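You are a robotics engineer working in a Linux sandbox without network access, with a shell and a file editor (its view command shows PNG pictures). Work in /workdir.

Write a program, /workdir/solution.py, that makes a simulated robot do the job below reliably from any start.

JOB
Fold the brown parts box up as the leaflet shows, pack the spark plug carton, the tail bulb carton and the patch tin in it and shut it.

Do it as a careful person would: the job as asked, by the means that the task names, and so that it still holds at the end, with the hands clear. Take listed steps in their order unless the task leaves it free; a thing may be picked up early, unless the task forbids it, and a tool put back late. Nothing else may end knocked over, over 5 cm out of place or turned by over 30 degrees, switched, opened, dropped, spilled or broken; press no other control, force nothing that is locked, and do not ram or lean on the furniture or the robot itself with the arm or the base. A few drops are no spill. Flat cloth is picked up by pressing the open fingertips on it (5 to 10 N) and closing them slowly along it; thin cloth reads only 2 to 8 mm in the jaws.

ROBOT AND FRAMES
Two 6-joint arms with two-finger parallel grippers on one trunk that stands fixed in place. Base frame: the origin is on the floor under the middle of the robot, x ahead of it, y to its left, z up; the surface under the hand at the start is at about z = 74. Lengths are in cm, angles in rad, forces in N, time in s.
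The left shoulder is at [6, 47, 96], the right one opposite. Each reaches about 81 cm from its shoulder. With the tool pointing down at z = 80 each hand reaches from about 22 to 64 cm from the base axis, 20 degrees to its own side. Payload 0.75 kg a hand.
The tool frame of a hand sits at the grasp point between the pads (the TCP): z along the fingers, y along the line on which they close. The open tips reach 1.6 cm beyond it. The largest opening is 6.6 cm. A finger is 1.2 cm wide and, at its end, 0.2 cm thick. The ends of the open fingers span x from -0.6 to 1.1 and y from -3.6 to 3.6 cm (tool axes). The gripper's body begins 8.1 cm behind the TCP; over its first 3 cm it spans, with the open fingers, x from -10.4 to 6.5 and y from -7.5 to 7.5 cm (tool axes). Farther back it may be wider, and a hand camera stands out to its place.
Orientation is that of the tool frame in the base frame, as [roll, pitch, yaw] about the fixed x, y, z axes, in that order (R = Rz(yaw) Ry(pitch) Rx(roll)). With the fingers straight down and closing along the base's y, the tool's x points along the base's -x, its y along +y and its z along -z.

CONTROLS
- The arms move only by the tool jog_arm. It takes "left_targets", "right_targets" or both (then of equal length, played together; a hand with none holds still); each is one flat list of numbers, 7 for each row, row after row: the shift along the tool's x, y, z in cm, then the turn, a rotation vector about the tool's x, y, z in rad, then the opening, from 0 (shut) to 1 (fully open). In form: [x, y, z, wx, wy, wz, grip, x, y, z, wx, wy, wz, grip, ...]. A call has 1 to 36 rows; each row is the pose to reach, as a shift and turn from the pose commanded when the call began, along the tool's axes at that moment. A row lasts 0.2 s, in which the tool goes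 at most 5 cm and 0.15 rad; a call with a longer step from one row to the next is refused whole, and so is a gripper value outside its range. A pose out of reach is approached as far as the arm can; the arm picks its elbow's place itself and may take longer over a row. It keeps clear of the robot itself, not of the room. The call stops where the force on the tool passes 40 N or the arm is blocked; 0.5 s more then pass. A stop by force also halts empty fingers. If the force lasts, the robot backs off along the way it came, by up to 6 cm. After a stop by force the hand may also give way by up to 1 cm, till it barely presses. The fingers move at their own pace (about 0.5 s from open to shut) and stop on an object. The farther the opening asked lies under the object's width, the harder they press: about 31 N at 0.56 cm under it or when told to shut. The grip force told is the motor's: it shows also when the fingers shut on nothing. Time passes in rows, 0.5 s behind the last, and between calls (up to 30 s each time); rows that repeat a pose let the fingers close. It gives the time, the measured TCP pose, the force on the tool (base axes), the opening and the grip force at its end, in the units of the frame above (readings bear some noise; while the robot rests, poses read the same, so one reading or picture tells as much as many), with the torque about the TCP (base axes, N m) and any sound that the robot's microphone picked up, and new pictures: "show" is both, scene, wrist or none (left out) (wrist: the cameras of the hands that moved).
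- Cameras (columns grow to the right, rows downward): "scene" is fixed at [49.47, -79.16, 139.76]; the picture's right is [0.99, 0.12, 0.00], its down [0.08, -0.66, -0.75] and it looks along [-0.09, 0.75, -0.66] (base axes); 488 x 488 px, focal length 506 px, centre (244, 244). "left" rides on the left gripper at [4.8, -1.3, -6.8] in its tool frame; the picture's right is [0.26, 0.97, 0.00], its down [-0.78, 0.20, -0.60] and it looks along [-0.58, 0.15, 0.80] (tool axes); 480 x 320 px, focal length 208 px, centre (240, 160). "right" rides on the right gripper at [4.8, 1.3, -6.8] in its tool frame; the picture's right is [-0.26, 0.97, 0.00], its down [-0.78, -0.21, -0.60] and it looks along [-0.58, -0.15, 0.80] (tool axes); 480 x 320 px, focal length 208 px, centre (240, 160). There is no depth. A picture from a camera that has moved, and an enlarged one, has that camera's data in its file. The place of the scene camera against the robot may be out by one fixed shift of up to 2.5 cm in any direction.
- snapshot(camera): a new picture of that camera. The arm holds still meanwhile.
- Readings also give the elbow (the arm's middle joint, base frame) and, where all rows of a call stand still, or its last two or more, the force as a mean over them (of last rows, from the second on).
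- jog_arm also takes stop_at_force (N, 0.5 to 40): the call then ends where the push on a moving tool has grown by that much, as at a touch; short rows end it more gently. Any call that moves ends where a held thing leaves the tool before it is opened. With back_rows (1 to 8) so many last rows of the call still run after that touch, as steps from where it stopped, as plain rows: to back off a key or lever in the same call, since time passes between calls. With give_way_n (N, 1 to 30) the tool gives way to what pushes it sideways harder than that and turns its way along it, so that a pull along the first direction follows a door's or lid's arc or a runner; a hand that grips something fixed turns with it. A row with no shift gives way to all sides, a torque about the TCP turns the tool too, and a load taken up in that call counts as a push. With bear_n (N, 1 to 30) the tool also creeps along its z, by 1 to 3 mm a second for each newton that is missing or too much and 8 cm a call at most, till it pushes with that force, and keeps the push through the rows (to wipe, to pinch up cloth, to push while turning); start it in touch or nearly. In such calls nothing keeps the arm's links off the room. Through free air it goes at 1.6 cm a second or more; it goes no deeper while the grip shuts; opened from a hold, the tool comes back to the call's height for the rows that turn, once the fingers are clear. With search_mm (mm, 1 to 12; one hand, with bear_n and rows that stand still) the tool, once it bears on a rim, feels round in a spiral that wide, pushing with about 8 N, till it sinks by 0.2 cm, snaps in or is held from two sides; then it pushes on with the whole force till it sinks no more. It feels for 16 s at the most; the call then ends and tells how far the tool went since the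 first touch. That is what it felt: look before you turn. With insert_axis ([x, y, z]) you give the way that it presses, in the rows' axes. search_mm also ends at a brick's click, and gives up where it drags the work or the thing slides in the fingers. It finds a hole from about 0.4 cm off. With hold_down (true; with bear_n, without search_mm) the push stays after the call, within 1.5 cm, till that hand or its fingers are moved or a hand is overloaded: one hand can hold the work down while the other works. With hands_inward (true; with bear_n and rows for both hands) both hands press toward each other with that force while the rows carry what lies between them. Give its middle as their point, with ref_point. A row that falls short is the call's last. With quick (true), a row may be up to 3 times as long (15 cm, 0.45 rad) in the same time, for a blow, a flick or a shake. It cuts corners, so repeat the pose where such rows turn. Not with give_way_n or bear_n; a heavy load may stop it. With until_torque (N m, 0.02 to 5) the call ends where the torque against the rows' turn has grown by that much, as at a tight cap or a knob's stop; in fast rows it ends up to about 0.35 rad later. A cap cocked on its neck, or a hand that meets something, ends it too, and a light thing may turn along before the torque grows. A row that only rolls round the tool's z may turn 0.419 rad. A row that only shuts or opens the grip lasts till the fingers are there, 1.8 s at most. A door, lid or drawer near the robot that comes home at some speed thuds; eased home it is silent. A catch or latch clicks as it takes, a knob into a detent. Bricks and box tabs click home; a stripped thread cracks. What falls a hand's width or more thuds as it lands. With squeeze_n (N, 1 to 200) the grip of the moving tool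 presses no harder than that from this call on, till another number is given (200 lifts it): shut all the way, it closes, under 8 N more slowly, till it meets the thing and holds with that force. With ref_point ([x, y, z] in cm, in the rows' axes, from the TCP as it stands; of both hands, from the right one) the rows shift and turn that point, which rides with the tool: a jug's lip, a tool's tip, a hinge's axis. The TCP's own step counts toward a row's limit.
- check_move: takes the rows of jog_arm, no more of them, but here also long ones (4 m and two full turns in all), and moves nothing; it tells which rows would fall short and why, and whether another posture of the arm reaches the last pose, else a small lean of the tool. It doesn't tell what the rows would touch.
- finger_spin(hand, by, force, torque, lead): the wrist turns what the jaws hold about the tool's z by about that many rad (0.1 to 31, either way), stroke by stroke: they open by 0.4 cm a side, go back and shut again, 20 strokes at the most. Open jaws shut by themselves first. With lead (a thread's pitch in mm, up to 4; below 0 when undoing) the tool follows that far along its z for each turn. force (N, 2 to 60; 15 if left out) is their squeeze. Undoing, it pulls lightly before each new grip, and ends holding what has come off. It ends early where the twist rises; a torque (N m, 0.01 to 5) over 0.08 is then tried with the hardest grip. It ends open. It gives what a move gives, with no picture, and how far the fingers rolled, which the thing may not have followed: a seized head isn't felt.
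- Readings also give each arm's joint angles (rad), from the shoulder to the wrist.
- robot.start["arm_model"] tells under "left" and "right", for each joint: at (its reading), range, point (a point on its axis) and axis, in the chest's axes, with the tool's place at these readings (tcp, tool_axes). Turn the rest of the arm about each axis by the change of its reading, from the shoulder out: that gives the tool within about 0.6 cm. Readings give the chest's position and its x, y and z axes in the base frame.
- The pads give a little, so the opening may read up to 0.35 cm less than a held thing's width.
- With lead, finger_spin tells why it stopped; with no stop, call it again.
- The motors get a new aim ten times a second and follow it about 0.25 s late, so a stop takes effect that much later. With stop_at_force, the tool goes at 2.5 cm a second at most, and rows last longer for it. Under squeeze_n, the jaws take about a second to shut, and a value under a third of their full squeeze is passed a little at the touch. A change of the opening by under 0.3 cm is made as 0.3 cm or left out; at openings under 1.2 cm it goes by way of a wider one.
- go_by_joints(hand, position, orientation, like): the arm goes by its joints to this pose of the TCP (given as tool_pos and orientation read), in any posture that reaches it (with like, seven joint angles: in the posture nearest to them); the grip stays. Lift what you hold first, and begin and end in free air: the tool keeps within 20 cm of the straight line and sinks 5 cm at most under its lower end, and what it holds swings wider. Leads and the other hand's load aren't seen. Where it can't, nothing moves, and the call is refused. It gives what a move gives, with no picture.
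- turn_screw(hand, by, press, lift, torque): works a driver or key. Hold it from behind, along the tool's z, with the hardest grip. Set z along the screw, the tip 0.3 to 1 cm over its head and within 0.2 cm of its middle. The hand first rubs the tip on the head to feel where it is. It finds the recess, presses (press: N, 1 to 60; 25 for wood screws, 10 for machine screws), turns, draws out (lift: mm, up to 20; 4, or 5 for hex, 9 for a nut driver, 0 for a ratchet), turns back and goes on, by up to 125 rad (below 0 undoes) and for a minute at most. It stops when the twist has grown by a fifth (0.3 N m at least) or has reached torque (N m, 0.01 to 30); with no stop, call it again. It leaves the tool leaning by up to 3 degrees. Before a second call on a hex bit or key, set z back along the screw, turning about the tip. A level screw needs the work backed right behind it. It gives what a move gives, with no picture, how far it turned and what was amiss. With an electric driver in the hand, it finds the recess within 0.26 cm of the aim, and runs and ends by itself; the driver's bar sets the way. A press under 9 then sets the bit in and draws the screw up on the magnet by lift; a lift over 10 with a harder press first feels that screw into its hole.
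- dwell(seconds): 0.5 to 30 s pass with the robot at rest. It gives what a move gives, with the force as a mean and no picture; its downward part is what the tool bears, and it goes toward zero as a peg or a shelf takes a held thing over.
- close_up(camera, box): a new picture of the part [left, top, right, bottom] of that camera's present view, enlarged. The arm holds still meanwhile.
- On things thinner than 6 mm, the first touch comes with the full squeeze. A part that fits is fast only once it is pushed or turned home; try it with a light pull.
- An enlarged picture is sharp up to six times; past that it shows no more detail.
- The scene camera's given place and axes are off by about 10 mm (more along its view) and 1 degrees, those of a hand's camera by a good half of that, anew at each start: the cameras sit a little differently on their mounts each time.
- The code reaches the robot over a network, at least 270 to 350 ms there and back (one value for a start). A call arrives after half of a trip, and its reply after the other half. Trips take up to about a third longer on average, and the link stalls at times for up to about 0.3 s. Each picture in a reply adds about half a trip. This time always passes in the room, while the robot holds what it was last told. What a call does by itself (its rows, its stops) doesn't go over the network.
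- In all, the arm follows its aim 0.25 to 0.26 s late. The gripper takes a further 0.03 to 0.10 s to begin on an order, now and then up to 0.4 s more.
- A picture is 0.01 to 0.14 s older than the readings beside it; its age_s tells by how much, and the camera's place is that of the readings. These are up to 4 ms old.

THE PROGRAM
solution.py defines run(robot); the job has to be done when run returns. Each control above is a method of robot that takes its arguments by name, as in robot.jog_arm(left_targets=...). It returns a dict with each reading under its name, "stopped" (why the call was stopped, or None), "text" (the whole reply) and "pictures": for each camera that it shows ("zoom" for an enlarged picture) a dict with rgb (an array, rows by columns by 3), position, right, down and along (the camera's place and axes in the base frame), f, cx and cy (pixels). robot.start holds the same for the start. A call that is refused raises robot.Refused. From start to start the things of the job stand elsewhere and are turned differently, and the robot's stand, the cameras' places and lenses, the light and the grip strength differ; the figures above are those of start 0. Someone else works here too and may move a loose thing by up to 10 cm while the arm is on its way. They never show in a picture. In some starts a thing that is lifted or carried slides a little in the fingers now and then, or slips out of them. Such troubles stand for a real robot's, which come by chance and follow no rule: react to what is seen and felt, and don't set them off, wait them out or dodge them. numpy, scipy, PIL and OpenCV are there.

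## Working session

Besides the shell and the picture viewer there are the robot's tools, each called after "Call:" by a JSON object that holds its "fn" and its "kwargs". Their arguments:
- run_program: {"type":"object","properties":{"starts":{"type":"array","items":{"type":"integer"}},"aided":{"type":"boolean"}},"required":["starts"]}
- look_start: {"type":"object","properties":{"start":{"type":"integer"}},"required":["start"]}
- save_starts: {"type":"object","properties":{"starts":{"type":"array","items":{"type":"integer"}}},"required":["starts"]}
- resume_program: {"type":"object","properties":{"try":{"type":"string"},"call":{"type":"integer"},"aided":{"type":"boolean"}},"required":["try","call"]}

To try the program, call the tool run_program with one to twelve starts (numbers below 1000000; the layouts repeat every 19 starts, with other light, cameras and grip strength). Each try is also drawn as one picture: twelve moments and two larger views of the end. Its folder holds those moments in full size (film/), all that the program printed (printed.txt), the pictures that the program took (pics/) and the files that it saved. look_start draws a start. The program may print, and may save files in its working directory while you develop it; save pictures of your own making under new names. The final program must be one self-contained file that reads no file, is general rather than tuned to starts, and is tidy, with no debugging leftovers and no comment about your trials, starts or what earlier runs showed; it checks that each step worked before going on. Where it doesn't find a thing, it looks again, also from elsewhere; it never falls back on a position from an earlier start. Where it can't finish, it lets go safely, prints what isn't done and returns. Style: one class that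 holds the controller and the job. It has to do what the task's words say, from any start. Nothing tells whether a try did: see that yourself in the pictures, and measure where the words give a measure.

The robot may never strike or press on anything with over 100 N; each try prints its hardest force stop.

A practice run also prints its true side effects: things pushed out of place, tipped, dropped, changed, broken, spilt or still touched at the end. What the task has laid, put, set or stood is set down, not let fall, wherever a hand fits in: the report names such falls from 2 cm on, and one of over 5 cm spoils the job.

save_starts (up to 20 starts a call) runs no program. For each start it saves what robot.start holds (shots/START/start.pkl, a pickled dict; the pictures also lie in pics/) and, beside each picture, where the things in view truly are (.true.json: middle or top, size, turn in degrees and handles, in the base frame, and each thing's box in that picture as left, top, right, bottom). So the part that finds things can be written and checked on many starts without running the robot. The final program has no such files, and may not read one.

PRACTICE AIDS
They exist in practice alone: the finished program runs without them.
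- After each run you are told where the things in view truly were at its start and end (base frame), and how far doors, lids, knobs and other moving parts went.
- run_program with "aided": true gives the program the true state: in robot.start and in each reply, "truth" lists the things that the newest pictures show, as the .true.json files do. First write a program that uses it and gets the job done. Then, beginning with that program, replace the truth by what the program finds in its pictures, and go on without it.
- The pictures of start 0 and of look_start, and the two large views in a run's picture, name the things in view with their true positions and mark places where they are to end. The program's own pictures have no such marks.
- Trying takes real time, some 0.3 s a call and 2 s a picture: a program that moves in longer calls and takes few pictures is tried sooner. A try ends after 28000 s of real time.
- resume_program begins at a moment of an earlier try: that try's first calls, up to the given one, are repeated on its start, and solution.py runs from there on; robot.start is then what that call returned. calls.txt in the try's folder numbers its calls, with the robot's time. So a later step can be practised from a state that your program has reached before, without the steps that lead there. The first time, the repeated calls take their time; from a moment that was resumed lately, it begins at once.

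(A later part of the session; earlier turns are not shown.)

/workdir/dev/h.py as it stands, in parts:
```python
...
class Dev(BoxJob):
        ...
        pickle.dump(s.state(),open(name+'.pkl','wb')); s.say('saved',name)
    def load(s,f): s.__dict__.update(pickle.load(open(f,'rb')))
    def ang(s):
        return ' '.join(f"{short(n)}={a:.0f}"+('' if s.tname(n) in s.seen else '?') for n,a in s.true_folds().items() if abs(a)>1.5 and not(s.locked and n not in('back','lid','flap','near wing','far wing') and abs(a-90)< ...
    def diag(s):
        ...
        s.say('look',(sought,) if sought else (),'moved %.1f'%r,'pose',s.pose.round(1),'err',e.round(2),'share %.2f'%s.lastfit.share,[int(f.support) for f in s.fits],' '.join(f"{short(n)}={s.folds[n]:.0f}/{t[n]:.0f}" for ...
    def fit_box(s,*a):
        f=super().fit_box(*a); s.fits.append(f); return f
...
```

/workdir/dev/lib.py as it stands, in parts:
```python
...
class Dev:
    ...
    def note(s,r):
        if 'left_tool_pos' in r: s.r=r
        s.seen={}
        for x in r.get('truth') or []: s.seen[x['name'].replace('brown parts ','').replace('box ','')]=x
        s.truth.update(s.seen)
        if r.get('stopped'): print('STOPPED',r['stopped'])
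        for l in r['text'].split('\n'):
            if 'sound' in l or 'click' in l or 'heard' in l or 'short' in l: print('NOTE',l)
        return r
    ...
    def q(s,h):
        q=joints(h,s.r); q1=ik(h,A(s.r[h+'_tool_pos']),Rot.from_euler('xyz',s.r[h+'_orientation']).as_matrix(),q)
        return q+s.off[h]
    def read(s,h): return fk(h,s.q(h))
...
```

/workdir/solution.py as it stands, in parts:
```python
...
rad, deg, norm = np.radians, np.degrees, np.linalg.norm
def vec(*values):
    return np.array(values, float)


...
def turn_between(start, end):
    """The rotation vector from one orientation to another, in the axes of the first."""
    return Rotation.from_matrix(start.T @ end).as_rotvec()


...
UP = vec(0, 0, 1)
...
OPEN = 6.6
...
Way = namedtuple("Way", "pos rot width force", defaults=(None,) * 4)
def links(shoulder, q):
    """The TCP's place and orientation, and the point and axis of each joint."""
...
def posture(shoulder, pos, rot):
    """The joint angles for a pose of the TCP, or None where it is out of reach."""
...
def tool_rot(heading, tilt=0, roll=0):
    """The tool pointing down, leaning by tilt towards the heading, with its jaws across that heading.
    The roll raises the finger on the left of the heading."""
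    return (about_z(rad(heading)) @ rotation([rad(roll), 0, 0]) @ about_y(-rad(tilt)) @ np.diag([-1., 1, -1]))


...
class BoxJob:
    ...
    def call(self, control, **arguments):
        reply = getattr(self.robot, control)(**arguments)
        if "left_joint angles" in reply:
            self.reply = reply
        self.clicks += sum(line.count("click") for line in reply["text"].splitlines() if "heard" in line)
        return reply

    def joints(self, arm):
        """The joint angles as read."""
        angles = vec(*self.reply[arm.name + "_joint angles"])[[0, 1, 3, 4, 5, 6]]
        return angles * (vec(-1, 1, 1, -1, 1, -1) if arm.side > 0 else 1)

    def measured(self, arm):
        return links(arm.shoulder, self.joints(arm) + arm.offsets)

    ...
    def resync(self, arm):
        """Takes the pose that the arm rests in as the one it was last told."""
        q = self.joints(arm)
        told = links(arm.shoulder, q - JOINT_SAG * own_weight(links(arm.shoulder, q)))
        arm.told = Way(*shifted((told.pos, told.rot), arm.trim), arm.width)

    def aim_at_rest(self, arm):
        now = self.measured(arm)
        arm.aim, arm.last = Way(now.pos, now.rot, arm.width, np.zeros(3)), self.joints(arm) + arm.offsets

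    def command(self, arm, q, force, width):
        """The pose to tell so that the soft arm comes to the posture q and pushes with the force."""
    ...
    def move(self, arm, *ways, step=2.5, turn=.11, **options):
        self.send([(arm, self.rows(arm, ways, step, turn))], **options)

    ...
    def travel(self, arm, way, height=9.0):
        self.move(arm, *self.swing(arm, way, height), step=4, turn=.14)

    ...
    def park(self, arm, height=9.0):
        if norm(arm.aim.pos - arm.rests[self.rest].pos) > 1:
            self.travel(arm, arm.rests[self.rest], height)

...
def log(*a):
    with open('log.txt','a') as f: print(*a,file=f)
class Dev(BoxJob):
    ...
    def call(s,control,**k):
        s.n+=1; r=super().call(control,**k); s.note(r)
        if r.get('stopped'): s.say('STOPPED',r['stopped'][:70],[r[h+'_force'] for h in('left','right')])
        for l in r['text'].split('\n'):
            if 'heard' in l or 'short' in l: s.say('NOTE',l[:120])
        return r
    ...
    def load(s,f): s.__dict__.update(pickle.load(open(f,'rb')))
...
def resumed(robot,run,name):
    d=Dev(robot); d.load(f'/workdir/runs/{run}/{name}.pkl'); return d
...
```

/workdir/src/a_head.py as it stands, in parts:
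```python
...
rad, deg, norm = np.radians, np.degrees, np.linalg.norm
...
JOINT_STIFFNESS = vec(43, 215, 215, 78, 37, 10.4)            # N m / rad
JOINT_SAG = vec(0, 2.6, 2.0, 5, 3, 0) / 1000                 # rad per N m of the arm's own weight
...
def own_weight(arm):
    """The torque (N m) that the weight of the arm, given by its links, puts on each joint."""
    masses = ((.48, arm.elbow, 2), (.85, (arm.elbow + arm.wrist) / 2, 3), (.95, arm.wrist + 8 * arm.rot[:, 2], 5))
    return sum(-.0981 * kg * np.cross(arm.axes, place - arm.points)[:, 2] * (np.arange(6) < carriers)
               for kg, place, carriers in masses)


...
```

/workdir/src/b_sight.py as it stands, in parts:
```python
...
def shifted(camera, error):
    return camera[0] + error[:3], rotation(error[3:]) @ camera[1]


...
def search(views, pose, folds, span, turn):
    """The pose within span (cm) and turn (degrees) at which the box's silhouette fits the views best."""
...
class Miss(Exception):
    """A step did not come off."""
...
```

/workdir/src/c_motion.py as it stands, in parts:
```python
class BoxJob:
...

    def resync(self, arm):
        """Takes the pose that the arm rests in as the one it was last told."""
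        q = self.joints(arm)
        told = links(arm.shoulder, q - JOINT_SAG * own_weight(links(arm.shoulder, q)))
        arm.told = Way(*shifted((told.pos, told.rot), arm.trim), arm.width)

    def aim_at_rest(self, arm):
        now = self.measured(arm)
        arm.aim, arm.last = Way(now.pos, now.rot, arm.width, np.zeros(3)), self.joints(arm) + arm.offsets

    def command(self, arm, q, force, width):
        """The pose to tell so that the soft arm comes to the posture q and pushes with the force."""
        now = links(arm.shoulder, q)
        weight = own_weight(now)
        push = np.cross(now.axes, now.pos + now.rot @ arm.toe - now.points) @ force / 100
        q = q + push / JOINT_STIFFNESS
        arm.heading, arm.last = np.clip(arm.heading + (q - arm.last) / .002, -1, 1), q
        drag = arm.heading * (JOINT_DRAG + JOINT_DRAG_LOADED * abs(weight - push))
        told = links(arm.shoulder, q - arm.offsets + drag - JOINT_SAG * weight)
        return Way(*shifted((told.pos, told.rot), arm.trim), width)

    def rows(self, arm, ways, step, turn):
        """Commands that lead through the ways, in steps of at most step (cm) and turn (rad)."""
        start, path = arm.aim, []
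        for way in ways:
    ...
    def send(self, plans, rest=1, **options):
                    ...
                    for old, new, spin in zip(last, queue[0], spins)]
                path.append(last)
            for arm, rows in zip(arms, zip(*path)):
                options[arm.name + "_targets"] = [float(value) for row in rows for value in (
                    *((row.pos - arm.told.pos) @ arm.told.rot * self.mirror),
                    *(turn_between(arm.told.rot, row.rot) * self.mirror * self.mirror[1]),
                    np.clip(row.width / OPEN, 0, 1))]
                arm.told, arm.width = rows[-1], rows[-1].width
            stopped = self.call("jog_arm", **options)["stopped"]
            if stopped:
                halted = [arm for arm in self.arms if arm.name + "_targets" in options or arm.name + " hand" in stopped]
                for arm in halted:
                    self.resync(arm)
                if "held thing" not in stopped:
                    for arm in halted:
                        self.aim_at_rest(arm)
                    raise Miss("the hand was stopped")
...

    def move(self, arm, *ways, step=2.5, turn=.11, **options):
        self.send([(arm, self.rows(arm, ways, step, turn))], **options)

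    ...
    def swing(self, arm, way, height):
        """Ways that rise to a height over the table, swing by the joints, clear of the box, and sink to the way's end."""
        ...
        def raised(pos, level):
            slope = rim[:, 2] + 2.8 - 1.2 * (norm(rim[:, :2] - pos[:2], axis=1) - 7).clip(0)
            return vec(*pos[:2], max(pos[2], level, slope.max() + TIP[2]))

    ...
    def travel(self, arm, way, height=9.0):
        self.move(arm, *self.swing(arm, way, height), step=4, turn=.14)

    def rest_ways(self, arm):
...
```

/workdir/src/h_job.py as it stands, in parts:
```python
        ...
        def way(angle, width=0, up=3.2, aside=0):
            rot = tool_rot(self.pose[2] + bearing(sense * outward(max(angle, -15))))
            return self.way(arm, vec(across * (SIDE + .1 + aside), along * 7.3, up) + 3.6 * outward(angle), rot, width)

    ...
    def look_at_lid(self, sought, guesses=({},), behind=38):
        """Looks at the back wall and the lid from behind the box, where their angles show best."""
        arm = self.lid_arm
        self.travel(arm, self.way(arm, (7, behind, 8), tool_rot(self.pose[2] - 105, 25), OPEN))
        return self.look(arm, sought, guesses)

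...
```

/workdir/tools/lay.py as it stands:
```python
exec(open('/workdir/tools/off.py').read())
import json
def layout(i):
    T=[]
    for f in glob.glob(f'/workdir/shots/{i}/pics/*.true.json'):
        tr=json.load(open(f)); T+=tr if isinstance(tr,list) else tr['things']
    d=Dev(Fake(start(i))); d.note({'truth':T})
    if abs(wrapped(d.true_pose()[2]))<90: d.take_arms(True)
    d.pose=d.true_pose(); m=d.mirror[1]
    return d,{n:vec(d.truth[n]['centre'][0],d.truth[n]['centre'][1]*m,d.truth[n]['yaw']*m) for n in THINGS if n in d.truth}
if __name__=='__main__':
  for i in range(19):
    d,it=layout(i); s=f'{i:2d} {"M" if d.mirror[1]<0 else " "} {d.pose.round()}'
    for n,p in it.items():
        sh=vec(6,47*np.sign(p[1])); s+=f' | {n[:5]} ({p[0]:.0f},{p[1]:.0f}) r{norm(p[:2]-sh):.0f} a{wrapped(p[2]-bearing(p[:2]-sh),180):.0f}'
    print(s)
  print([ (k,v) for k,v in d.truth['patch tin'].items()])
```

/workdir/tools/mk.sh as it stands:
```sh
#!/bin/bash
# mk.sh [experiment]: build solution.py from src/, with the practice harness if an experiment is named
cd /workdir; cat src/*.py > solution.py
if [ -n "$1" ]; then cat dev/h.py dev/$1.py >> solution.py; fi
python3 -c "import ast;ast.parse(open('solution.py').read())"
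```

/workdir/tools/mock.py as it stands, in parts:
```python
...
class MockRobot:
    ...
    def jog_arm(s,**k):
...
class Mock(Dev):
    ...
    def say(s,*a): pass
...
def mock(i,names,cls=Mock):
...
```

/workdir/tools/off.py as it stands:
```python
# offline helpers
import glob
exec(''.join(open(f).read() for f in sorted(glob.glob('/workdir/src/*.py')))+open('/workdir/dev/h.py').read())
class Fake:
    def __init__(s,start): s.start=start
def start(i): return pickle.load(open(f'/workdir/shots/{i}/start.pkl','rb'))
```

Call:
{"fn": "resume_program", "kwargs": {"try": "101_start615", "call": 732, "aided": true}}

```text
start 615: the program ran to its end; ended at 1763 s after 32 calls; force stops 1, the hardest at 40 N; side effects: kit box right dust is still touched; kit plug is still touched; picture: runs/103_start615/film.png
truly, at the start (base frame, cm): brown parts box middle [39.2, 11.3, 74.1], turned -149.0 degrees; spark plug carton middle [32.6, 51.9, 75.2], turned 81.0 degrees; brown parts box inside top [39.3, 11.2, 74.3], turned -149.0 degrees; tail bulb carton middle [59.4, 38.6, 75.3], turned 76.0 degrees; patch tin middle [42.4, -25.3, 75.0], turned -12.0 degrees; brown parts box right back ear middle [33.9, -3.7, 74.1], turned to 0.0 degrees (shut 90.0, open 0.0); brown parts box right side middle [28.7, 5.1, 74.1], turned to 0.0 degrees (shut 90.0, open 0.0); brown parts box left front ear middle [44.5, 26.3, 74.1], turned to -0.0 degrees (shut 90.0, open 0.0); brown parts box inner wall middle [31.1, 25.0, 74.1], turned to -0.0 degrees (shut 90.0, open 0.0); brown parts box wall top middle [32.6, 22.6, 74.1], turned to -0.0 degrees (shut 90.0, open 0.0); brown parts box front wall middle [34.0, 20.1, 74.1], turned to -0.0 degrees (shut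 90.0, open 0.0); brown parts box right lid wing middle [39.9, -11.8, 74.1], turned to 0.0 degrees (shut 90.0, open 0.0); brown parts box back wall middle [44.4, 2.5, 74.1], turned to -0.0 degrees (shut 90.0, open 0.0); brown parts box right front ear middle [23.5, 13.9, 74.1], turned to -0.0 degrees (shut 90.0, open 0.0); brown parts box left side middle [49.8, 17.5, 74.1], turned to 0.0 degrees (shut 90.0, open 0.0); brown parts box lid middle [49.4, -5.9, 74.1], turned to 0.0 degrees (shut 90.0, open 0.0)
truly, at the end (base frame, cm): brown parts box middle [31.2, -9.0, 74.2], turned 168.0 degrees; spark plug carton middle [37.3, 2.2, 80.3], turned -90.0 degrees; brown parts box inside top [31.2, -9.2, 74.3], turned 168.0 degrees; tail bulb carton middle [35.7, -12.1, 75.6], turned -101.0 degrees; patch tin middle [26.6, -9.5, 75.3], turned 78.0 degrees; brown parts box wall top middle [32.7, -1.8, 79.3], turned to 81.5 degrees (shut 90.0, open 0.0); brown parts box front wall middle [32.8, -1.5, 76.7], turned to 89.5 degrees (shut 90.0, open 0.0); brown parts box inner wall middle [32.6, -2.2, 76.8], turned to 97.6 degrees (shut 90.0, open 0.0); brown parts box left side middle [40.7, -10.9, 76.7], turned to 89.8 degrees (shut 90.0, open 0.0); brown parts box lid flap middle [26.2, -33.0, 86.1], turned to 56.3 degrees (shut 90.0, open 0.0); brown parts box right side middle [21.8, -7.0, 76.7], turned to 90.0 degrees (shut 90.0, open 0.0); brown parts box left back ear middle [36.4, -17.7, 76.7], turned to 87.4 degrees (shut 90.0, open 0.0); brown parts box right back ear middle [23.1, -14.9, 76.7], turned to 88.0 degrees (shut 90.0, open 0.0); brown parts box lid middle [27.5, -26.8, 80.4], turned to -0.8 degrees (shut 90.0, open 0.0); brown parts box back wall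 middle [29.2, -18.6, 75.5], turned to 31.0 degrees (shut 90.0, open 0.0); brown parts box right lid wing middle [18.8, -24.3, 82.2], turned to 95.1 degrees (shut 90.0, open 0.0)
truly, parts that move: brown parts box right back ear turns from 90 (shut) to 0 (open) degrees: 0 at the start, -51.7 to 151.4 on the way, 88 at the end; brown parts box right side turns from 90 (shut) to 0 (open) degrees: 0 at the start, 0 to 153 on the way, 90 at the end; brown parts box left front ear turns from 90 (shut) to 0 (open) degrees: -0 at the start, -27.9 to 147.8 on the way, 89.6 at the end; brown parts box inner wall turns from 90 (shut) to 0 (open) degrees: -0 at the start, -1.1 to 107.5 on the way, 97.6 at the end; brown parts box wall top turns from 90 (shut) to 0 (open) degrees: -0 at the start, -0 to 97.6 on the way, 81.5 at the end; brown parts box front wall turns from 90 (shut) to 0 (open) degrees: -0 at the start, -1.6 to 90.5 on the way, 89.5 at the end; brown parts box right lid wing turns from 90 (shut) to 0 (open) degrees: 0 at the start, 0 to 159.4 on the way, 95.1 at the end; brown parts box back wall turns from 90 (shut) to 0 (open) degrees: -0 at the start, -1.9 to 82.6 on the way, 31 at the end
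before back=33? flap=56 nw=95 fw=88 box(36.7,4.0,180)t0 [32.4, 51.9, 75.2] 82.0 0 2.38 [32.2 51.9 76.7]
29 [array([32.2, 51.9, 80.2]), array([34.1, 50.5, 80.3]), array([35.3, 49.5, 80.5]), array([37. , 47.8, 80.7]), array([38.1, 46.6, 80.8]), array([39.6, 44.6, 80.9]), array([40.5, 43.2, 81.1]), array([41.4, 41.7, 81.2]), array([42.5, 39.4, 81.4]), array([43.2, 37.8, 81.5]), array([43.8, 36.1, 81.6]), array([44.5, 33.5, 81.7]), array([44.8, 31.7, 81.9]), array([45.1, 29.9, 82. ]), array([45.3, 27.1, 82.1]), array([45.4, 25.2, 82.2]), array([45.3, 23.3, 82.4]), array([45. , 20.4, 82.5]), array([44.7, 18.5, 83.9]), array([44.3, 16.6, 83.9]), array([43.8, 14.6, 83.9]), array([42.8, 11.8, 83.9]), array([42. ,  9.9, 83.9]), array([41.2,  8. , 83.9]), array([40.2,  6.1, 83.9]), array([39.1,  4.3, 83.9]), array([38. ,  2.6, 83.7]), array([38. ,  2.6, 83.7])]
mid back=30 flap=56 nw=95? fw=88 box(36.7,4.0,180)t0 [44.2, 18.0, 80.8] -39.0 6 2.36 [44.3 18.1 82.6]
step back=30 flap=56 nw=95? fw=88 box(36.7,4.0,180)t0 [43.8, 16.2, 80.5] -45.0 6 2.36 [43.8 16.3 82.3]
step back=30 flap=56 nw=95? fw=88 box(36.8,3.1,176)t0 [43.3, 14.4, 80.4] -51.0 6 2.36 [43.3 14.5 82.3]
step back=30 flap=56 nw=95? fw=88 box(36.3,0.7,169)t0 [42.2, 11.6, 80.5] -60.0 5 2.36 [42.3 11.7 82.4]
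step back=30 flap=56 nw=95? fw=88 box(35.3,-1.2,166)t0 [41.4, 9.6, 80.4] -66.0 4 2.36 [41.5  9.7 82.2]
step back=30 flap=56 nw=95? fw=88? box(34.1,-3.0,164)t0 [40.4, 7.7, 80.4] -72.0 4 2.36 [40.5  7.8 82.2]
step back=30 flap=56 nw=95? fw=88? box(33.2,-4.8,163)t0 [39.6, 5.9, 80.3] -78.0 3 2.36 [39.6  6.  82.1]
step back=31 flap=56 nw=95? fw=88? box(32.2,-7.0,165)t0 [38.4, 4.0, 80.3] -84.0 2 2.36 [38.5  4.1 82.1]
step back=31 flap=56 nw=95? fw=88? box(31.2,-9.0,168)t0 [37.3, 2.3, 80.3] -90.0 2 2.36 [37.4  2.5 82.1]
step back=31 flap=56 nw=95? fw=88? box(31.2,-9.0,168)t0 [37.3, 2.3, 80.3] -90.0 2 2.36 [37.4  2.4 82.1]
```

```bash
cd /workdir; cat > /tmp/tr.py <<'E'
exec(open('/workdir/tools/off.py').read())
for r in sorted(glob.glob('/workdir/runs/101_*')):
    for n in 'calibrate clear_table fold_sides fold_ears fold_front fold_lid_flaps raise_back pack'.split():
        if n in('clear_table','fold_front','pack') and os.path.exists(f'{r}/{n}.pkl'):
            s=pickle.load(open(f'{r}/{n}.pkl','rb'))
            print(r[-3:],n[:10].ljust(10),' | '.join(f"{a.trim[:3].round(1)} {deg(a.trim[3:]).round(1)}".ljust(38) for a in s['arms']))
    if os.path.exists(r+'/log.txt'): print('   stops',[(l.split()[0],l.split('(')[1][:1] if '(' in l else '', 'H' if 'held' in l else 'F') for l in open(r+'/log.txt') if 'STOPPED' in l])
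E
python3 /tmp/tr.py; grep -rh "held thing left" runs/*/printed.txt | head -3 | cut -c1-600; grep -l go_by_joints runs/*/solution.py | head
```

```text
608 clear_tabl [ 0.  -0.2 -0.1] [-0.3  0.1 -0.1]      | [0. 0. 0.] [0. 0. 0.]                 
608 fold_front [ 0.8 -0.   2.2] [-2.4 -2.2  0.6]      | [0.  0.3 0.4] [0.5 0.  0.4]           
608 pack       [0.5 0.2 3.1] [-2.6 -2.   0.3]         | [0.4 0.2 1. ] [ 1.3 -0.9  0.1]        
   stops [('142', 'l', 'H'), ('153', 'l', 'H'), ('197', 'l', 'H'), ('208', 'l', 'H'), ('252', 'l', 'H'), ('254', 'l', 'F'), ('270', 'l', 'H'), ('313', 'l', 'H'), ('323', 'l', 'H'), ('513', 'r', 'H'), ('550', 'r', 'H'), ('596', 'r', 'H')]
   stops []
611 clear_tabl [ 0.  -0.1  0.2] [-0.3 -0.2  0.2]      | [0.1 0.2 0.2] [ 0.4 -0.3 -0. ]        
611 fold_front [ 0.4 -0.3  1.8] [-1.6 -2.3  0. ]      | [-0.4  0.1 -0.1] [-0.5 -0.2  0.4]     
611 pack       [0.5 0.  2.5] [-1.9 -2.6  0.2]         | [-0.2  0.1  0.7] [ 0.3 -1.2  0.8]     
   stops [('109', 'l', 'H'), ('120', 'l', 'H'), ('176', 'l', 'H'), ('177', 'l', 'H'), ('178', 'l', 'H'), ('179', 'l', 'H'), ('180', 'l', 'H'), ('181', 'l', 'H'), ('228', 'l', 'H'), ('239', 'l', 'H'), ('248', 'l', 'H'), ('281', 'l', 'H'), ('463', 'r', 'H'), ('501', 'r', 'H'), ('546', 'r', 'H')]
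612 clear_tabl [ 0.2 -0.   0.3] [-0.2 -0.3 -0. ]      | [-0.1  0.1 -0.1] [0.3 0.  0. ]        
612 fold_front [ 0.8 -0.5  2.3] [-1.6 -2.3  0.4]      | [0.7 0.4 0.7] [ 0.6 -0.4 -0.3]        
612 pack       [ 0.7 -0.3  2.5] [-2.1 -2.6  0.4]      | [-0.   0.6  1.2] [ 1.4 -1.1  0.1]     
   stops [('197', 'l', 'H'), ('208', 'l', 'H'), ('248', 'l', 'H'), ('307', 'l', 'H'), ('347', 'l', 'H'), ('509', 'l', 'H'), ('538', 'r', 'H'), ('572', 'r', 'H'), ('624', 'r', 'H')]
614 clear_tabl [-0.1 -0.   0.2] [-0.1 -0.3 -0. ]      | [0.1 0.1 0.1] [ 0.4 -0.2 -0.1]        
614 fold_front [-0.1 -0.8  1.6] [-1.3 -1.9 -0.3]      | [0.3 0.1 0.7] [ 0.6 -0.7  0.2]        
614 pack       [-0.1 -0.3  2. ] [-1.  -2.1 -0.2]      | [0.3 0.3 2.1] [ 1.8 -1.7  0.3]        
   stops [('132', 'l', 'H'), ('197', 'l', 'H'), ('255', 'l', 'H'), ('300', 'l', 'H'), ('312', 'l', 'H'), ('455', 'r', 'H'), ('501', 'r', 'H'), ('511', 'r', 'H'), ('558', 'r', 'H')]
615 clear_tabl [0.1 0.1 0.2] [ 0.1 -0.1  0. ]         | [0.1 0.1 0.1] [ 0.2 -0.  -0.2]        
615 fold_front [ 0.9 -0.1  2.9] [-1.5 -1.3  0.7]      | [-0.7  0.1  0.4] [-0.2 -0.3  0.7]     
615 pack       [0.9 0.  3.5] [-1.5 -1.4  0.4]         | [-0.3  0.3  1.1] [ 0.6 -1.2  0.4]     
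   stops [('117', 'l', 'H'), ('128', 'l', 'H'), ('189', 'l', 'H'), ('200', 'l', 'H'), ('245', 'l', 'H'), ('247', 'l', 'F'), ('277', 'l', 'H'), ('286', 'l', 'H'), ('337', 'l', 'H'), ('347', 'l', 'H'), ('514', 'r', 'H'), ('563', 'r', 'H'), ('607', 'r', 'H')]
616 clear_tabl [ 0.1 -0.2 -0. ] [-0.2 -0.3 -0. ]      | [0. 0. 0.] [0. 0. 0.]                 
616 fold_front [-0.  -0.9  2.2] [-1.4 -2.1 -0.5]      | [-0.2 -0.   0.4] [ 0.3 -0.4  0.3]     
616 pack       [-0.2 -0.9  2.8] [-2.1 -2.1 -0.7]      | [-0.1 -0.   0.6] [ 1.2 -0.8 -0.3]     
   stops [('130', 'l', 'H'), ('140', 'l', 'H'), ('170', 'l', 'H'), ('194', 'l', 'H'), ('258', 'l', 'H'), ('279', 'l', 'H'), ('304', 'l', 'H'), ('499', 'l', 'H'), ('530', 'r', 'H'), ('578', 'r', 'H'), ('628', 'r', 'H')]
617 clear_tabl [ 0.1 -0.3  0.2] [-0.2 -0.1  0. ]      | [-0.1  0.1  0.2] [ 0.4 -0.1 -0.1]     
617 fold_front [ 0.5 -0.6  2.4] [-1.4 -2.  -0.5]      | [-0.3 -0.  -0.3] [ 0.  -0.1  0.5]     
617 pack       [-0.2 -0.4  3.4] [-1.6 -2.1 -0.3]      | [0.8 0.6 1.4] [ 0.9 -1.3  0.1]        
   stops [('116', 'l', 'H'), ('127', 'l', 'H'), ('172', 'l', 'H'), ('211', 'l', 'H'), ('222', 'l', 'H'), ('232', 'l', 'H'), ('243', 'l', 'H'), ('426', 'r', 'H'), ('436', 'r', 'H'), ('462', 'r', 'H'), ('500', 'r', 'H'), ('584', 'r', 'H')]
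619 clear_tabl [0.1 0.1 0.2] [-0.2 -0.3  0.1]         | [0. 0. 0.] [0. 0. 0.]                 
619 fold_front [ 1.6 -0.4  2.4] [-1.9 -2.3 -0.1]      | [-0.6 -0.   0.5] [ 0.1 -0.8  0.4]     
619 pack       [ 1.3 -0.2  3.1] [-2.4 -2.1 -0.1]      | [-0.2  0.2  1.8] [ 1.1 -1.   0.7]     
   stops [('86', 'l', 'H'), ('97', 'l', 'H'), ('129', 'l', 'H'), ('140', 'l', 'H'), ('164', 'l', 'H'), ('219', 'l', 'H'), ('229', 'l', 'H'), ('240', 'l', 'H'), ('253', 'l', 'H'), ('296', 'l', 'H'), ('550', 'r', 'H'), ('562', 'r', 'H'), ('609', 'r', 'H'), ('621', 'r', 'H')]
621 clear_tabl [0. 0. 0.] [0. 0. 0.]                  | [0.2 0.1 0.2] [ 0.5 -0.1  0.2]        
621 fold_front [ 0.4 -0.6  0.8] [-0.7 -1.5 -0. ]      | [ 0.3 -0.1  0.5] [ 1.   0.1 -0.3]     
621 pack       [ 0.4 -0.1  1.5] [-0.9 -1.3  0.1]      | [0.3 0.1 1.1] [ 1.3 -0.6 -0.3]        
   stops [('146', 'l', 'H'), ('156', 'l', 'H'), ('229', 'l', 'H'), ('550', 'r', 'H'), ('588', 'r', 'H'), ('622', 'r', 'H')]
623 clear_tabl [ 0.  -0.   0.1] [-0. -0.  0.]         | [0.2 0.  0.2] [ 0.2 -0.3 -0.1]        
623 fold_front [ 0.9 -0.5  2.5] [-1.2 -1.5 -0.3]      | [ 0.1 -0.   0.4] [ 0.1 -0.2 -0.2]     
623 pack       [ 1.2 -0.4  2.7] [-1.4 -1.9 -0.5]      | [0.7 0.1 1.3] [ 0.7 -1.2 -0.2]        
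   stops [('127', 'l', 'H'), ('138', 'l', 'H'), ('170', 'l', 'H'), ('171', 'l', 'H'), ('172', 'l', 'H'), ('173', 'l', 'H'), ('174', 'l', 'H'), ('175', 'l', 'H'), ('176', 'l', 'H'), ('177', 'l', 'H'), ('178', 'l', 'H'), ('179', 'l', 'H'), ('180', 'l', 'H'), ('190', 'l', 'H'), ('231', 'l', 'H'), ('242', 'l', 'H'), ('243', 'l', 'F'), ('279', 'l', 'H'), ('304', 'l', 'H'), ('478', 'r', 'H'), ('554', 'r', 'H'), ('565', 'r', 'H'), ('672', 'l', 'H'), ('685', 'l', 'H')]
625 clear_tabl [ 0.2 -0.3  0.2] [-0.3 -0.6 -0.2]      | [-0.   0.   0.1] [ 0.  -0.2  0.1]     
625 fold_front [ 1.2 -1.1  3.7] [-2.8 -3.6 -0.7]      | [-0.2  0.2  0.5] [-0.1 -0.3  0.4]     
625 pack       [ 0.2 -0.6  3.9] [-2.6 -3.6 -1. ]      | [-0.1  0.7  1.8] [ 0.6 -1.2  0.4]     
   stops [('125', 'l', 'H'), ('135', 'l', 'H'), ('169', 'l', 'H'), ('180', 'l', 'H'), ('181', 'l', 'H'), ('182', 'l', 'H'), ('224', 'l', 'H'), ('235', 'l', 'H'), ('246', 'l', 'H'), ('279', 'l', 'H'), ('292', 'l', 'H'), ('496', 'r', 'H'), ('529', 'r', 'H'), ('540', 'r', 'H'), ('593', 'r', 'H')]
STOPPED stopped in row 6 (left hand): the held thing left the tool; the commanded pose is now the measured one
STOPPED stopped in row 6 (left hand): the held thing left the tool; the commanded pose is now the measured one
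STOPPED stopped in row 4 (left hand): the held thing left the tool; the commanded pose is now the measured one
runs/011_start11/solution.py
runs/011_start9/solution.py
runs/027_start11/solution.py
```

```bash
cd /workdir; grep -n -B3 -A6 go_by_joints runs/027_start11/solution.py | cut -c1-220 | head -50; cat > dev/x5.py <<'E'
def run(robot):
    d=resumed(robot,'101_start615','pack'); d.reply=robot.start
    d.pose=vec(36.9,4.1,180.1)
    arm=d.front_arm; arm.width=0
    for a in d.arms: d.resync(a); d.aim_at_rest(a)
    d.move(arm,Way(width=OPEN),rest=3); d.move(arm,Way(arm.aim.pos+12*UP)); d.park(arm,20)
    def err(a):
        now=d.measured(a); return (a.aim.pos-now.pos).round(2),deg(now.rot@turn_between(now.rot,a.aim.rot)).round(1)
    def tour(a):
        for x,y,z,h in ((32,50,90,0),(45,25,90,-30),(40,0,92,-50),(28,20,90,-50),(55,45,90,0)):
            d.travel(a,Way(vec(x,y*a.side,z),tool_rot(h*a.side,15),OPEN)); print('  ',a.name,(x,y),*err(a))
        d.park(a)
    def anchor(a):
        a.trim[:]=0; q=posture(a.shoulder,a.aim.pos,a.aim.rot); a.told=d.command(a,q,np.zeros(3),a.width); t=d.reply['clock']
        r=d.call('go_by_joints',hand=a.name,position=list(a.told.pos*d.mirror),orientation=list(Rotation.from_matrix(d.mirror[:,None]*a.told.rot*d.mirror).as_euler('xyz')),like=d.reply[a.name+'_joint angles'])
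        print('anchored',*err(a),r['clock']-t,r['stopped'],r['text'][:200].replace('\n',' | ')); l=links(a.shoulder,d.joints(a))
        print('  model',l.pos*d.mirror-r[a.name+'_tool_pos'],deg(turn_between(l.rot,Rotation.from_euler('xyz',r[a.name+'_orientation']).as_matrix())))
    for a in d.arms:
        tour(a); anchor(a); tour(a); anchor(a); tour(a)
E
tools/mk.sh x5
```

```text
172-        s.call('jog_arm',**a)
173-        for h in SH:
174-            p=list(s.r[h+'_tool_pos']); o=list(s.r[h+'_orientation'])
175:            s.call('go_by_joints',hand=h,position=p,orientation=o,like=s.r[h+'_joint angles'])
176-            s.cmd[h]=(A(p),Rot.from_euler('xyz',o).as_matrix()); s.aim[h]=s.read(h); s.qlast[h]=s.q(h); s.F[h]=np.zeros(3)
177-def run(robot):
178-    d=Dev(robot); N=None; d.resync()
179-    loc=(.35,3.3,1.65); d.loc['right']=A(loc)
180-    def go(w,tag):
181-        d.tip('right',w,step=.5,rest=2); d.rep('right',f"{tag} {d.waist('right'):.1f}")
```

Call:
{"fn": "resume_program", "kwargs": {"try": "101_start615", "call": 732, "aided": true}}

```text
start 615: the program ran to its end; ended at 1874 s after 43 calls; force stops 0; side effects: none; picture: runs/104_start615/film.png
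truly, at the start (base frame, cm): brown parts box middle [39.2, 11.3, 74.1], turned -149.0 degrees; spark plug carton middle [32.6, 51.9, 75.2], turned 81.0 degrees; brown parts box inside top [39.3, 11.2, 74.3], turned -149.0 degrees; tail bulb carton middle [59.4, 38.6, 75.3], turned 76.0 degrees; patch tin middle [42.4, -25.3, 75.0], turned -12.0 degrees; brown parts box right back ear middle [33.9, -3.7, 74.1], turned to 0.0 degrees (shut 90.0, open 0.0); brown parts box right side middle [28.7, 5.1, 74.1], turned to 0.0 degrees (shut 90.0, open 0.0); brown parts box left front ear middle [44.5, 26.3, 74.1], turned to -0.0 degrees (shut 90.0, open 0.0); brown parts box inner wall middle [31.1, 25.0, 74.1], turned to -0.0 degrees (shut 90.0, open 0.0); brown parts box wall top middle [32.6, 22.6, 74.1], turned to -0.0 degrees (shut 90.0, open 0.0); brown parts box front wall middle [34.0, 20.1, 74.1], turned to -0.0 degrees (shut 90.0, open 0.0); brown parts box right lid wing middle [39.9, -11.8, 74.1], turned to 0.0 degrees (shut 90.0, open 0.0); brown parts box back wall middle [44.4, 2.5, 74.1], turned to -0.0 degrees (shut 90.0, open 0.0); brown parts box right front ear middle [23.5, 13.9, 74.1], turned to -0.0 degrees (shut 90.0, open 0.0); brown parts box left side middle [49.8, 17.5, 74.1], turned to 0.0 degrees (shut 90.0, open 0.0); brown parts box lid middle [49.4, -5.9, 74.1], turned to 0.0 degrees (shut 90.0, open 0.0)
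truly, at the end (base frame, cm): brown parts box middle [36.7, 4.0, 74.1], turned 180.0 degrees; spark plug carton middle [32.4, 51.9, 75.2], turned 82.0 degrees; brown parts box inside top [36.7, 3.9, 74.3], turned 180.0 degrees; tail bulb carton middle [41.8, 1.9, 75.6], turned -90.0 degrees; patch tin middle [32.4, 2.6, 75.3], turned 90.0 degrees; brown parts box lid flap middle [36.7, -20.7, 85.7], turned to 56.3 degrees (shut 90.0, open 0.0); brown parts box right lid wing middle [27.7, -13.6, 82.0], turned to 95.1 degrees (shut 90.0, open 0.0); brown parts box lid middle [36.7, -14.3, 80.2], turned to -1.1 degrees (shut 90.0, open 0.0); brown parts box left lid wing middle [46.0, -13.7, 82.0], turned to 87.9 degrees (shut 90.0, open 0.0)
truly, parts that move: brown parts box right back ear turns from 90 (shut) to 0 (open) degrees: 0 at the start, 0 to 88.1 on the way, 88.1 at the end; brown parts box right side turns from 90 (shut) to 0 (open) degrees: 0 at the start, 0 to 90 on the way, 90 at the end; brown parts box left front ear turns from 90 (shut) to 0 (open) degrees: -0 at the start, -0 to -0 on the way, -0 at the end; brown parts box inner wall turns from 90 (shut) to 0 (open) degrees: -0 at the start, -0 to -0 on the way, -0 at the end; brown parts box wall top turns from 90 (shut) to 0 (open) degrees: -0 at the start, -0 to 81.4 on the way, 81.4 at the end; brown parts box front wall turns from 90 (shut) to 0 (open) degrees: -0 at the start, -0 to 89.5 on the way, 89.5 at the end; brown parts box right lid wing turns from 90 (shut) to 0 (open) degrees: 0 at the start, 0 to 95.1 on the way, 95.1 at the end; brown parts box back wall turns from 90 (shut) to 0 (open) degrees: -0 at the start, -0 to 30 on the way, 30 at the end
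 112.06] | left_orientation: [3.12, 0.115, 3.105] | left_force: [1.8, -0.1, 1.2] | left_ft_torque: [0.06, -0.08, 0.04] | left_width: 6.57 | left_finger_force: 0.0 | left_
  model [-0.03 -0.02  0.04] [-0.06  0.07 -0.07]
   left (32, 50) [-0.12 -0.03 -0.1 ] [-0.  -0.2 -0. ]
   left (45, 25) [ 0.07 -0.15  0.18] [ 0.1 -0.2  0.1]
   left (40, 0) [0.09 0.03 0.05] [-0.1  0.1  0.4]
   left (28, 20) [-0.13  0.25  0.08] [-0.1 -0.2  0.2]
   left (55, 45) [ 0.1  -0.07 -0.12] [-0.  -0.2 -0. ]
anchored [0.04 0.03 0.14] [ 0.2 -0.1 -0.1] 1.0 None clock: 1787.6 | left_tool_pos: [27.01, 46.15, 111.94] | left_orientation: [3.121, 0.12, 3.112] | left_force: [0.4, 0.0, 0.5] | left_ft_torque: [0.0, -0.07, 0.01] | left_width: 6.57 | left_finger_force: 0.0 | left_j
  model [0.01 0.   0.  ] [-0.04 -0.04 -0.02]
   left (32, 50) [-0.01  0.19 -0.04] [-0.1 -0.1  0.4]
   left (45, 25) [ 0.03 -0.02 -0.09] [ 0.1 -0.1  0.1]
   left (40, 0) [ 0.3   0.07 -0.07] [0.1 0.2 0.2]
   left (28, 20) [0.17 0.12 0.09] [-0.1  0.  -0.1]
   left (55, 45) [ 0.12 -0.02 -0.12] [-0.2  0.   0.1]
   right (32, 50) [0.24 0.09 0.11] [ 0.1 -0.2  0.2]
   right (45, 25) [ 0.03 -0.01  0.7 ] [ 0.2  0.2 -0.1]
   right (40, 0) [-0.09  0.12  0.83] [ 0.2 -0.1 -0.1]
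   right (28, 20) [0.1  0.02 0.29] [-0.  -0.   0.1]
   right (55, 45) [0.1  0.25 0.55] [0.2 0.2 0. ]
anchored [ 0.08 -0.07  0.05] [ 0.1 -0.3  0.1] 1.0 None clock: 1831.3 | left_tool_pos: [26.86, 46.12, 112.11] | left_orientation: [3.123, 0.117, 3.109] | left_force: [0.4, -0.4, 0.0] | left_ft_torque: [0.04, -0.01, 0.03] | left_width: 6.57 | left_finger_force: 0.0 | lef
  model [ 0.01 -0.04  0.01] [-0.04 -0.03 -0.02]
   right (32, 50) [ 0.08 -0.26  0.  ] [-0.2 -0.2  0.1]
   right (45, 25) [-0.03 -0.03 -0.01] [-0.3  0.1  0.1]
   right (40, 0) [ 0.12 -0.19  0.  ] [ 0.2 -0.  -0.1]
   right (28, 20) [-0.09 -0.03 -0.05] [-0.2 -0.1  0.1]
   right (55, 45) [ 0.06  0.19 -0.02] [ 0.2 -0.1 -0. ]
anchored [ 0.1  -0.07  0.11] [-0.  -0.3  0. ] 1.0 None clock: 1853.2 | left_tool_pos: [26.8, 46.13, 112.1] | left_orientation: [3.123, 0.117, 3.109] | left_force: [0.3, 0.1, -0.1] | left_ft_torque: [-0.02, -0.02, -0.01] | left_width: 6.57 | left_finger_force: 0.1 | lef
  model [-0.01 -0.   -0.  ] [ 0.01 -0.04  0.15]
   right (32, 50) [-0.04  0.1   0.01] [-0.1  0.1  0.1]
   right (45, 25) [-0.05 -0.08 -0.11] [ 0.1  0.2 -0.3]
   right (40, 0) [ 0.09 -0.06 -0.06] [ 0.1  0.1 -0.3]
   right (28, 20) [0.13 0.16 0.  ] [ 0.2 -0.1  0.1]
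   right (55, 45) [0.19 0.16 0.04] [ 0.1 -0.1  0. ]
```

```bash
cd /workdir; cp -r src src_before_anchor; python3 - <<'E'
p='src/c_motion.py'; s=open(p).read()
old=s[s.index('    def resync(self, arm):'):s.index('    def aim_at_rest')]
new='''    def resync(self, arm):
        """Reckons the pose that the arm was last told from the one it rests in and from what bears it up."""
        q = self.joints(arm)
        now = links(arm.shoulder, q)
        borne = np.cross(now.axes, now.pos - now.points)[:, 2] * self.reply[arm.name + "_force"][2] / 100
        told = links(arm.shoulder, q - JOINT_SAG * own_weight(now) - borne / JOINT_STIFFNESS)
        arm.told, arm.adrift = Way(*shifted((told.pos, told.rot), arm.trim), arm.width), True

    def anchor(self, arm):
        """Tells the arm, in free air, its aim as an absolute pose, so that later shifts count from a known one."""
        trim, arm.trim = arm.trim, np.zeros(6)
        told = self.command(arm, posture(arm.shoulder, arm.aim.pos, arm.aim.rot), np.zeros(3), arm.width)
        angles = Rotation.from_matrix(told.rot * np.outer(self.mirror, self.mirror)).as_euler("xyz")
        try:
            reply = self.call("go_by_joints", hand=arm.name, position=(told.pos * self.mirror).tolist(),
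                              orientation=angles.tolist(), like=self.reply[arm.name + "_joint angles"])
        except self.robot.Refused:
            arm.trim = trim
            return
        arm.told, arm.adrift = told, False
        if reply["stopped"]:
            self.resync(arm)

'''
s=s.replace(old,new)
old=s[s.index('            stopped = self.call("jog_arm", **options)["stopped"]'):s.index('    def move(self, arm')]
new='''            reply = self.call("jog_arm", **options)
            stopped = reply["stopped"]
            halted = [arm for arm in self.arms if arm.name + " hand out of reach" in reply["text"]
                      or stopped and (arm.name + "_targets" in options or arm.name + " hand" in stopped)]
            for arm in halted:
                self.resync(arm)
            if stopped and "held thing" in stopped:
                queue[:0] = path[int(re.search(r"row (\\d+)", stopped).group(1)) - 1:]
            elif stopped:
                for arm in halted:
                    self.aim_at_rest(arm)
                raise Miss("the hand was stopped")

'''
s=s.replace(old,new)
s=s.replace('''        self.move(arm, *self.swing(arm, way, height), step=4, turn=.14)
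''','''        ways = self.swing(arm, way, height)
        if arm.adrift:
            self.move(arm, *ways[:2])
            self.anchor(arm)
        self.move(arm, *ways, step=4, turn=.14)
''')
s=s.replace("slope = rim[:, 2] + 2.8 - 1.2 * (norm(rim[:, :2] - pos[:2], axis=1) - 7).clip(0)","slope = rim[:, 2] + 3.2 - 1.2 * (norm(rim[:, :2] - pos[:2], axis=1) - 7).clip(0)")
open(p,'w').write(s)
p='src/h_job.py'; s=open(p).read()
s=s.replace('''        self.travel(arm, self.way(arm, (7, behind, 8), tool_rot(self.pose[2] - 105, 25), OPEN))
''','''        way = self.way(arm, (7, behind, 8), tool_rot(self.pose[2] - 105, 25), OPEN)
        self.travel(arm, way._replace(pos=vec(max(way.pos[0], 28), *way.pos[1:])))
''')
open(p,'w').write(s)
p='dev/h.py'; s=open(p).read()
s=s.replace('''    def fit_box(s,*a):''','''    def anchor(s,a):
        now=s.measured(a); e=(a.aim.pos-now.pos).round(1),deg(now.rot@turn_between(now.rot,a.aim.rot)).round(1); t=a.trim.copy()
        super().anchor(a); now=s.measured(a); s.say('anchor',a.name[0],'before',*e,'trim',t[:3].round(1),'after',(a.aim.pos-now.pos).round(1),'FAILED' if a.adrift else '')
    def fit_box(s,*a):''')
s=s.replace("    def load(s,f): s.__dict__.update(pickle.load(open(f,'rb')))","    def load(s,f):\n        s.__dict__.update(pickle.load(open(f,'rb')))\n        for a in s.arms: a.adrift=getattr(a,'adrift',True)")
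open(p,'w').write(s)
E
cat tools/mock.py | head -70
```

```text
_n=__name__; __name__='x'
exec(open('/workdir/tools/lay.py').read())
class MockRobot:
    class Refused(Exception): pass
    def __init__(s,st):
        s.start=st; s.r={k:v for k,v in st.items() if k!='pictures'}; s.warn=[]; s.where=''; s.cmd={}; s.t=0
        for h in('left','right'):
            now=links(s.sh(h),s.q(h)); s.cmd[h]=(now.pos,now.rot)
    def sh(s,h): return vec(6,47 if h=='left' else -47,96)
    def sg(s,h): return vec(-1,1,1,-1,1,-1) if h=='left' else np.ones(6)
    def q(s,h): return vec(*s.r[h+'_joint angles'])[[0,1,3,4,5,6]]*s.sg(h)
    def jog_arm(s,**k):
        s.r=dict(s.r)
        for h in s.cmd:
            if h+'_targets' not in k: continue
            rows=np.array(k[h+'_targets']).reshape(-1,7); p,R=s.cmd[h]; q0=s.q(h); assert len(rows)<=36
            for r in rows:
                P,Q=p+R@r[:3],R@rotation(r[3:6]); q=posture(s.sh(h),P,Q)
                if q is None: s.warn.append((s.where,h,'unreach',P.round())); continue
                if abs(q-q0).max()>.4 or q[4]<.22 or q[2]<.7 or q[1]>1.15: s.warn.append((s.where,h,P.round(),q.round(2),round(abs(q-q0).max(),2)))
                q0=q
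            s.cmd[h]=(P,Q); q=(q0+JOINT_SAG*own_weight(links(s.sh(h),q0)))*s.sg(h); s.r[h+'_joint angles']=[q[0],q[1],0,*q[2:]]; s.r[h+'_width']=r[6]*6.6; s.r[h+'_force']=[0,0,20]; s.r[h+'_ft_torque']=[0,0,0]
        s.t+=len(rows)*.2+.9; s.r.update(text='',stopped=None,clock=s.t); return s.r
    def dwell(s,seconds): s.t+=seconds; return s.r
class Mock(Dev):
    verbose=False; inhand=.25
    def say(s,*a): pass
    def save(s,n): pass
    def zoom(s,*a,**k): pass
    def look(s,*a,**k): s.looks+=1; s.use_aim=True; return 0
    def press_wall(s): super().press_wall(); s.clicks=2
    def lift_lid(s,p): super().lift_lid(p); s.folds['back']=15
    def tuck(s,p): super().tuck(p); s.folds["lid"]=84
    def press_lid(s): super().press_lid(); s.folds['lid']=90
    looks=0
    def raise_front(s,p): super().raise_front(p); s.folds['front']=35
    def hand_view(s,a): return None
    def scene_view(s,*a): return None
    def spot(s,name,*a,**k): return s.mockplaces[name]
    def settle(s,a): pass
    def opening(s,a): return max(s.inhand,s.reply[a.name+'_width'])
    def bend(s,plane,*a,**k): r=super().bend(plane,*a,**k); s.folds[plane.name]=.62*r-4; s.carried_log.append((plane.name,round(r))); return r
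    def carry(s,name,*a,**k):
        s.inhand=THINGS[name].size[1]; s.use_aim=True; r=BoxJob.carry(s,name,*a,**k); s.inhand=.25; s.mockplaces[name]=s.places[name]; s.carried_log.append((name[:5],r,None if s.places[name] is None else s.places[name].round())); return r
    def toe_at(s,plane,toe):
        v=super().toe_at(plane,toe); return vec(v[0],max(v[1],-.08))
    def measured(s,a): return Record(**{**vars(super().measured(a)),**(dict(pos=a.aim.pos,rot=a.aim.rot) if hasattr(a,'aim') and s.use_aim else {})})
    use_aim=False
def mock(i,names,cls=Mock):
    d0,it=layout(i); rb=MockRobot(start(i)); d=cls(rb); d.carried_log=[]
    d.move_both([d.swing(a,a.rests[0],9) for a in d.arms],step=4,turn=.14)
    if d0.mirror[1]<0: d.take_arms(True)
    d.pose=d0.pose; d.mockplaces=dict(it); d.places=dict(it)
    for n in names.split():
        rb.where=n
        if not d.steps(n): break
    seen=set(); w=[x for x in rb.warn if x[:2] not in seen and not seen.add(x[:2])]
    print(i,'t=%.0f'%rb.t,'calls',d.n,'looks',d.looks,len(rb.warn),w,d.carried_log if '-c' in sys.argv else '')
if _n=='__main__':
    for i in eval(sys.argv[1]): mock(i,sys.argv[2])
```

```bash
cd /workdir; python3 - <<'E'
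p='tools/mock.py'; s=open(p).read()
s=s.replace("    def dwell(s,seconds)","""    def go_by_joints(s,hand,position,orientation,like):
        s.cmd[hand]=(vec(*position),Rotation.from_euler('xyz',orientation).as_matrix()); return s.jog_arm(**{hand+'_targets':[0,0,0,0,0,0,s.r[hand+'_width']/6.6]})
    def dwell(s,seconds)""")
open(p,'w').write(s)
E
cd /tmp && python3 /workdir/tools/mock.py 'range(19)' 'clear_table fold_sides fold_ears fold_front fold_lid_flaps raise_back pack shut' | sed -E 's/[0-9]+ [a-z_]+; //g' | cut -c1-250; cd /workdir; tools/mk.sh x2
```

```text
0 t=1127 calls 364 looks 51 0 [] 
1 t=1112 calls 363 looks 51 0 [] 
2 t=1137 calls 367 looks 51 0 [] 
3 t=1169 calls 374 looks 51 0 [] 
4 t=1166 calls 374 looks 51 0 [] 
5 t=1120 calls 366 looks 51 2 [('', 'right', array([ 29.,  -1., 105.]), array([1.11, 0.65, 0.62, 0.  , 1.88, 1.11]), np.float64(0.0))] 
6 t=1169 calls 374 looks 51 0 [] 
7 t=1147 calls 367 looks 51 0 [] 
8 t=1127 calls 364 looks 51 0 [] 
9 t=1126 calls 366 looks 51 0 [] 
10 t=1157 calls 376 looks 51 0 [] 
11 t=1073 calls 347 looks 50 0 [] 
12 t=1167 calls 376 looks 51 0 [] 
13 t=1119 calls 358 looks 51 0 [] 
14 t=1154 calls 375 looks 51 0 [] 
15 t=1141 calls 375 looks 51 0 [] 
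16 t=1165 calls 374 looks 51 0 [] 
17 t=1167 calls 374 looks 51 0 [] 
18 t=1149 calls 366 looks 51 0 [] 
```

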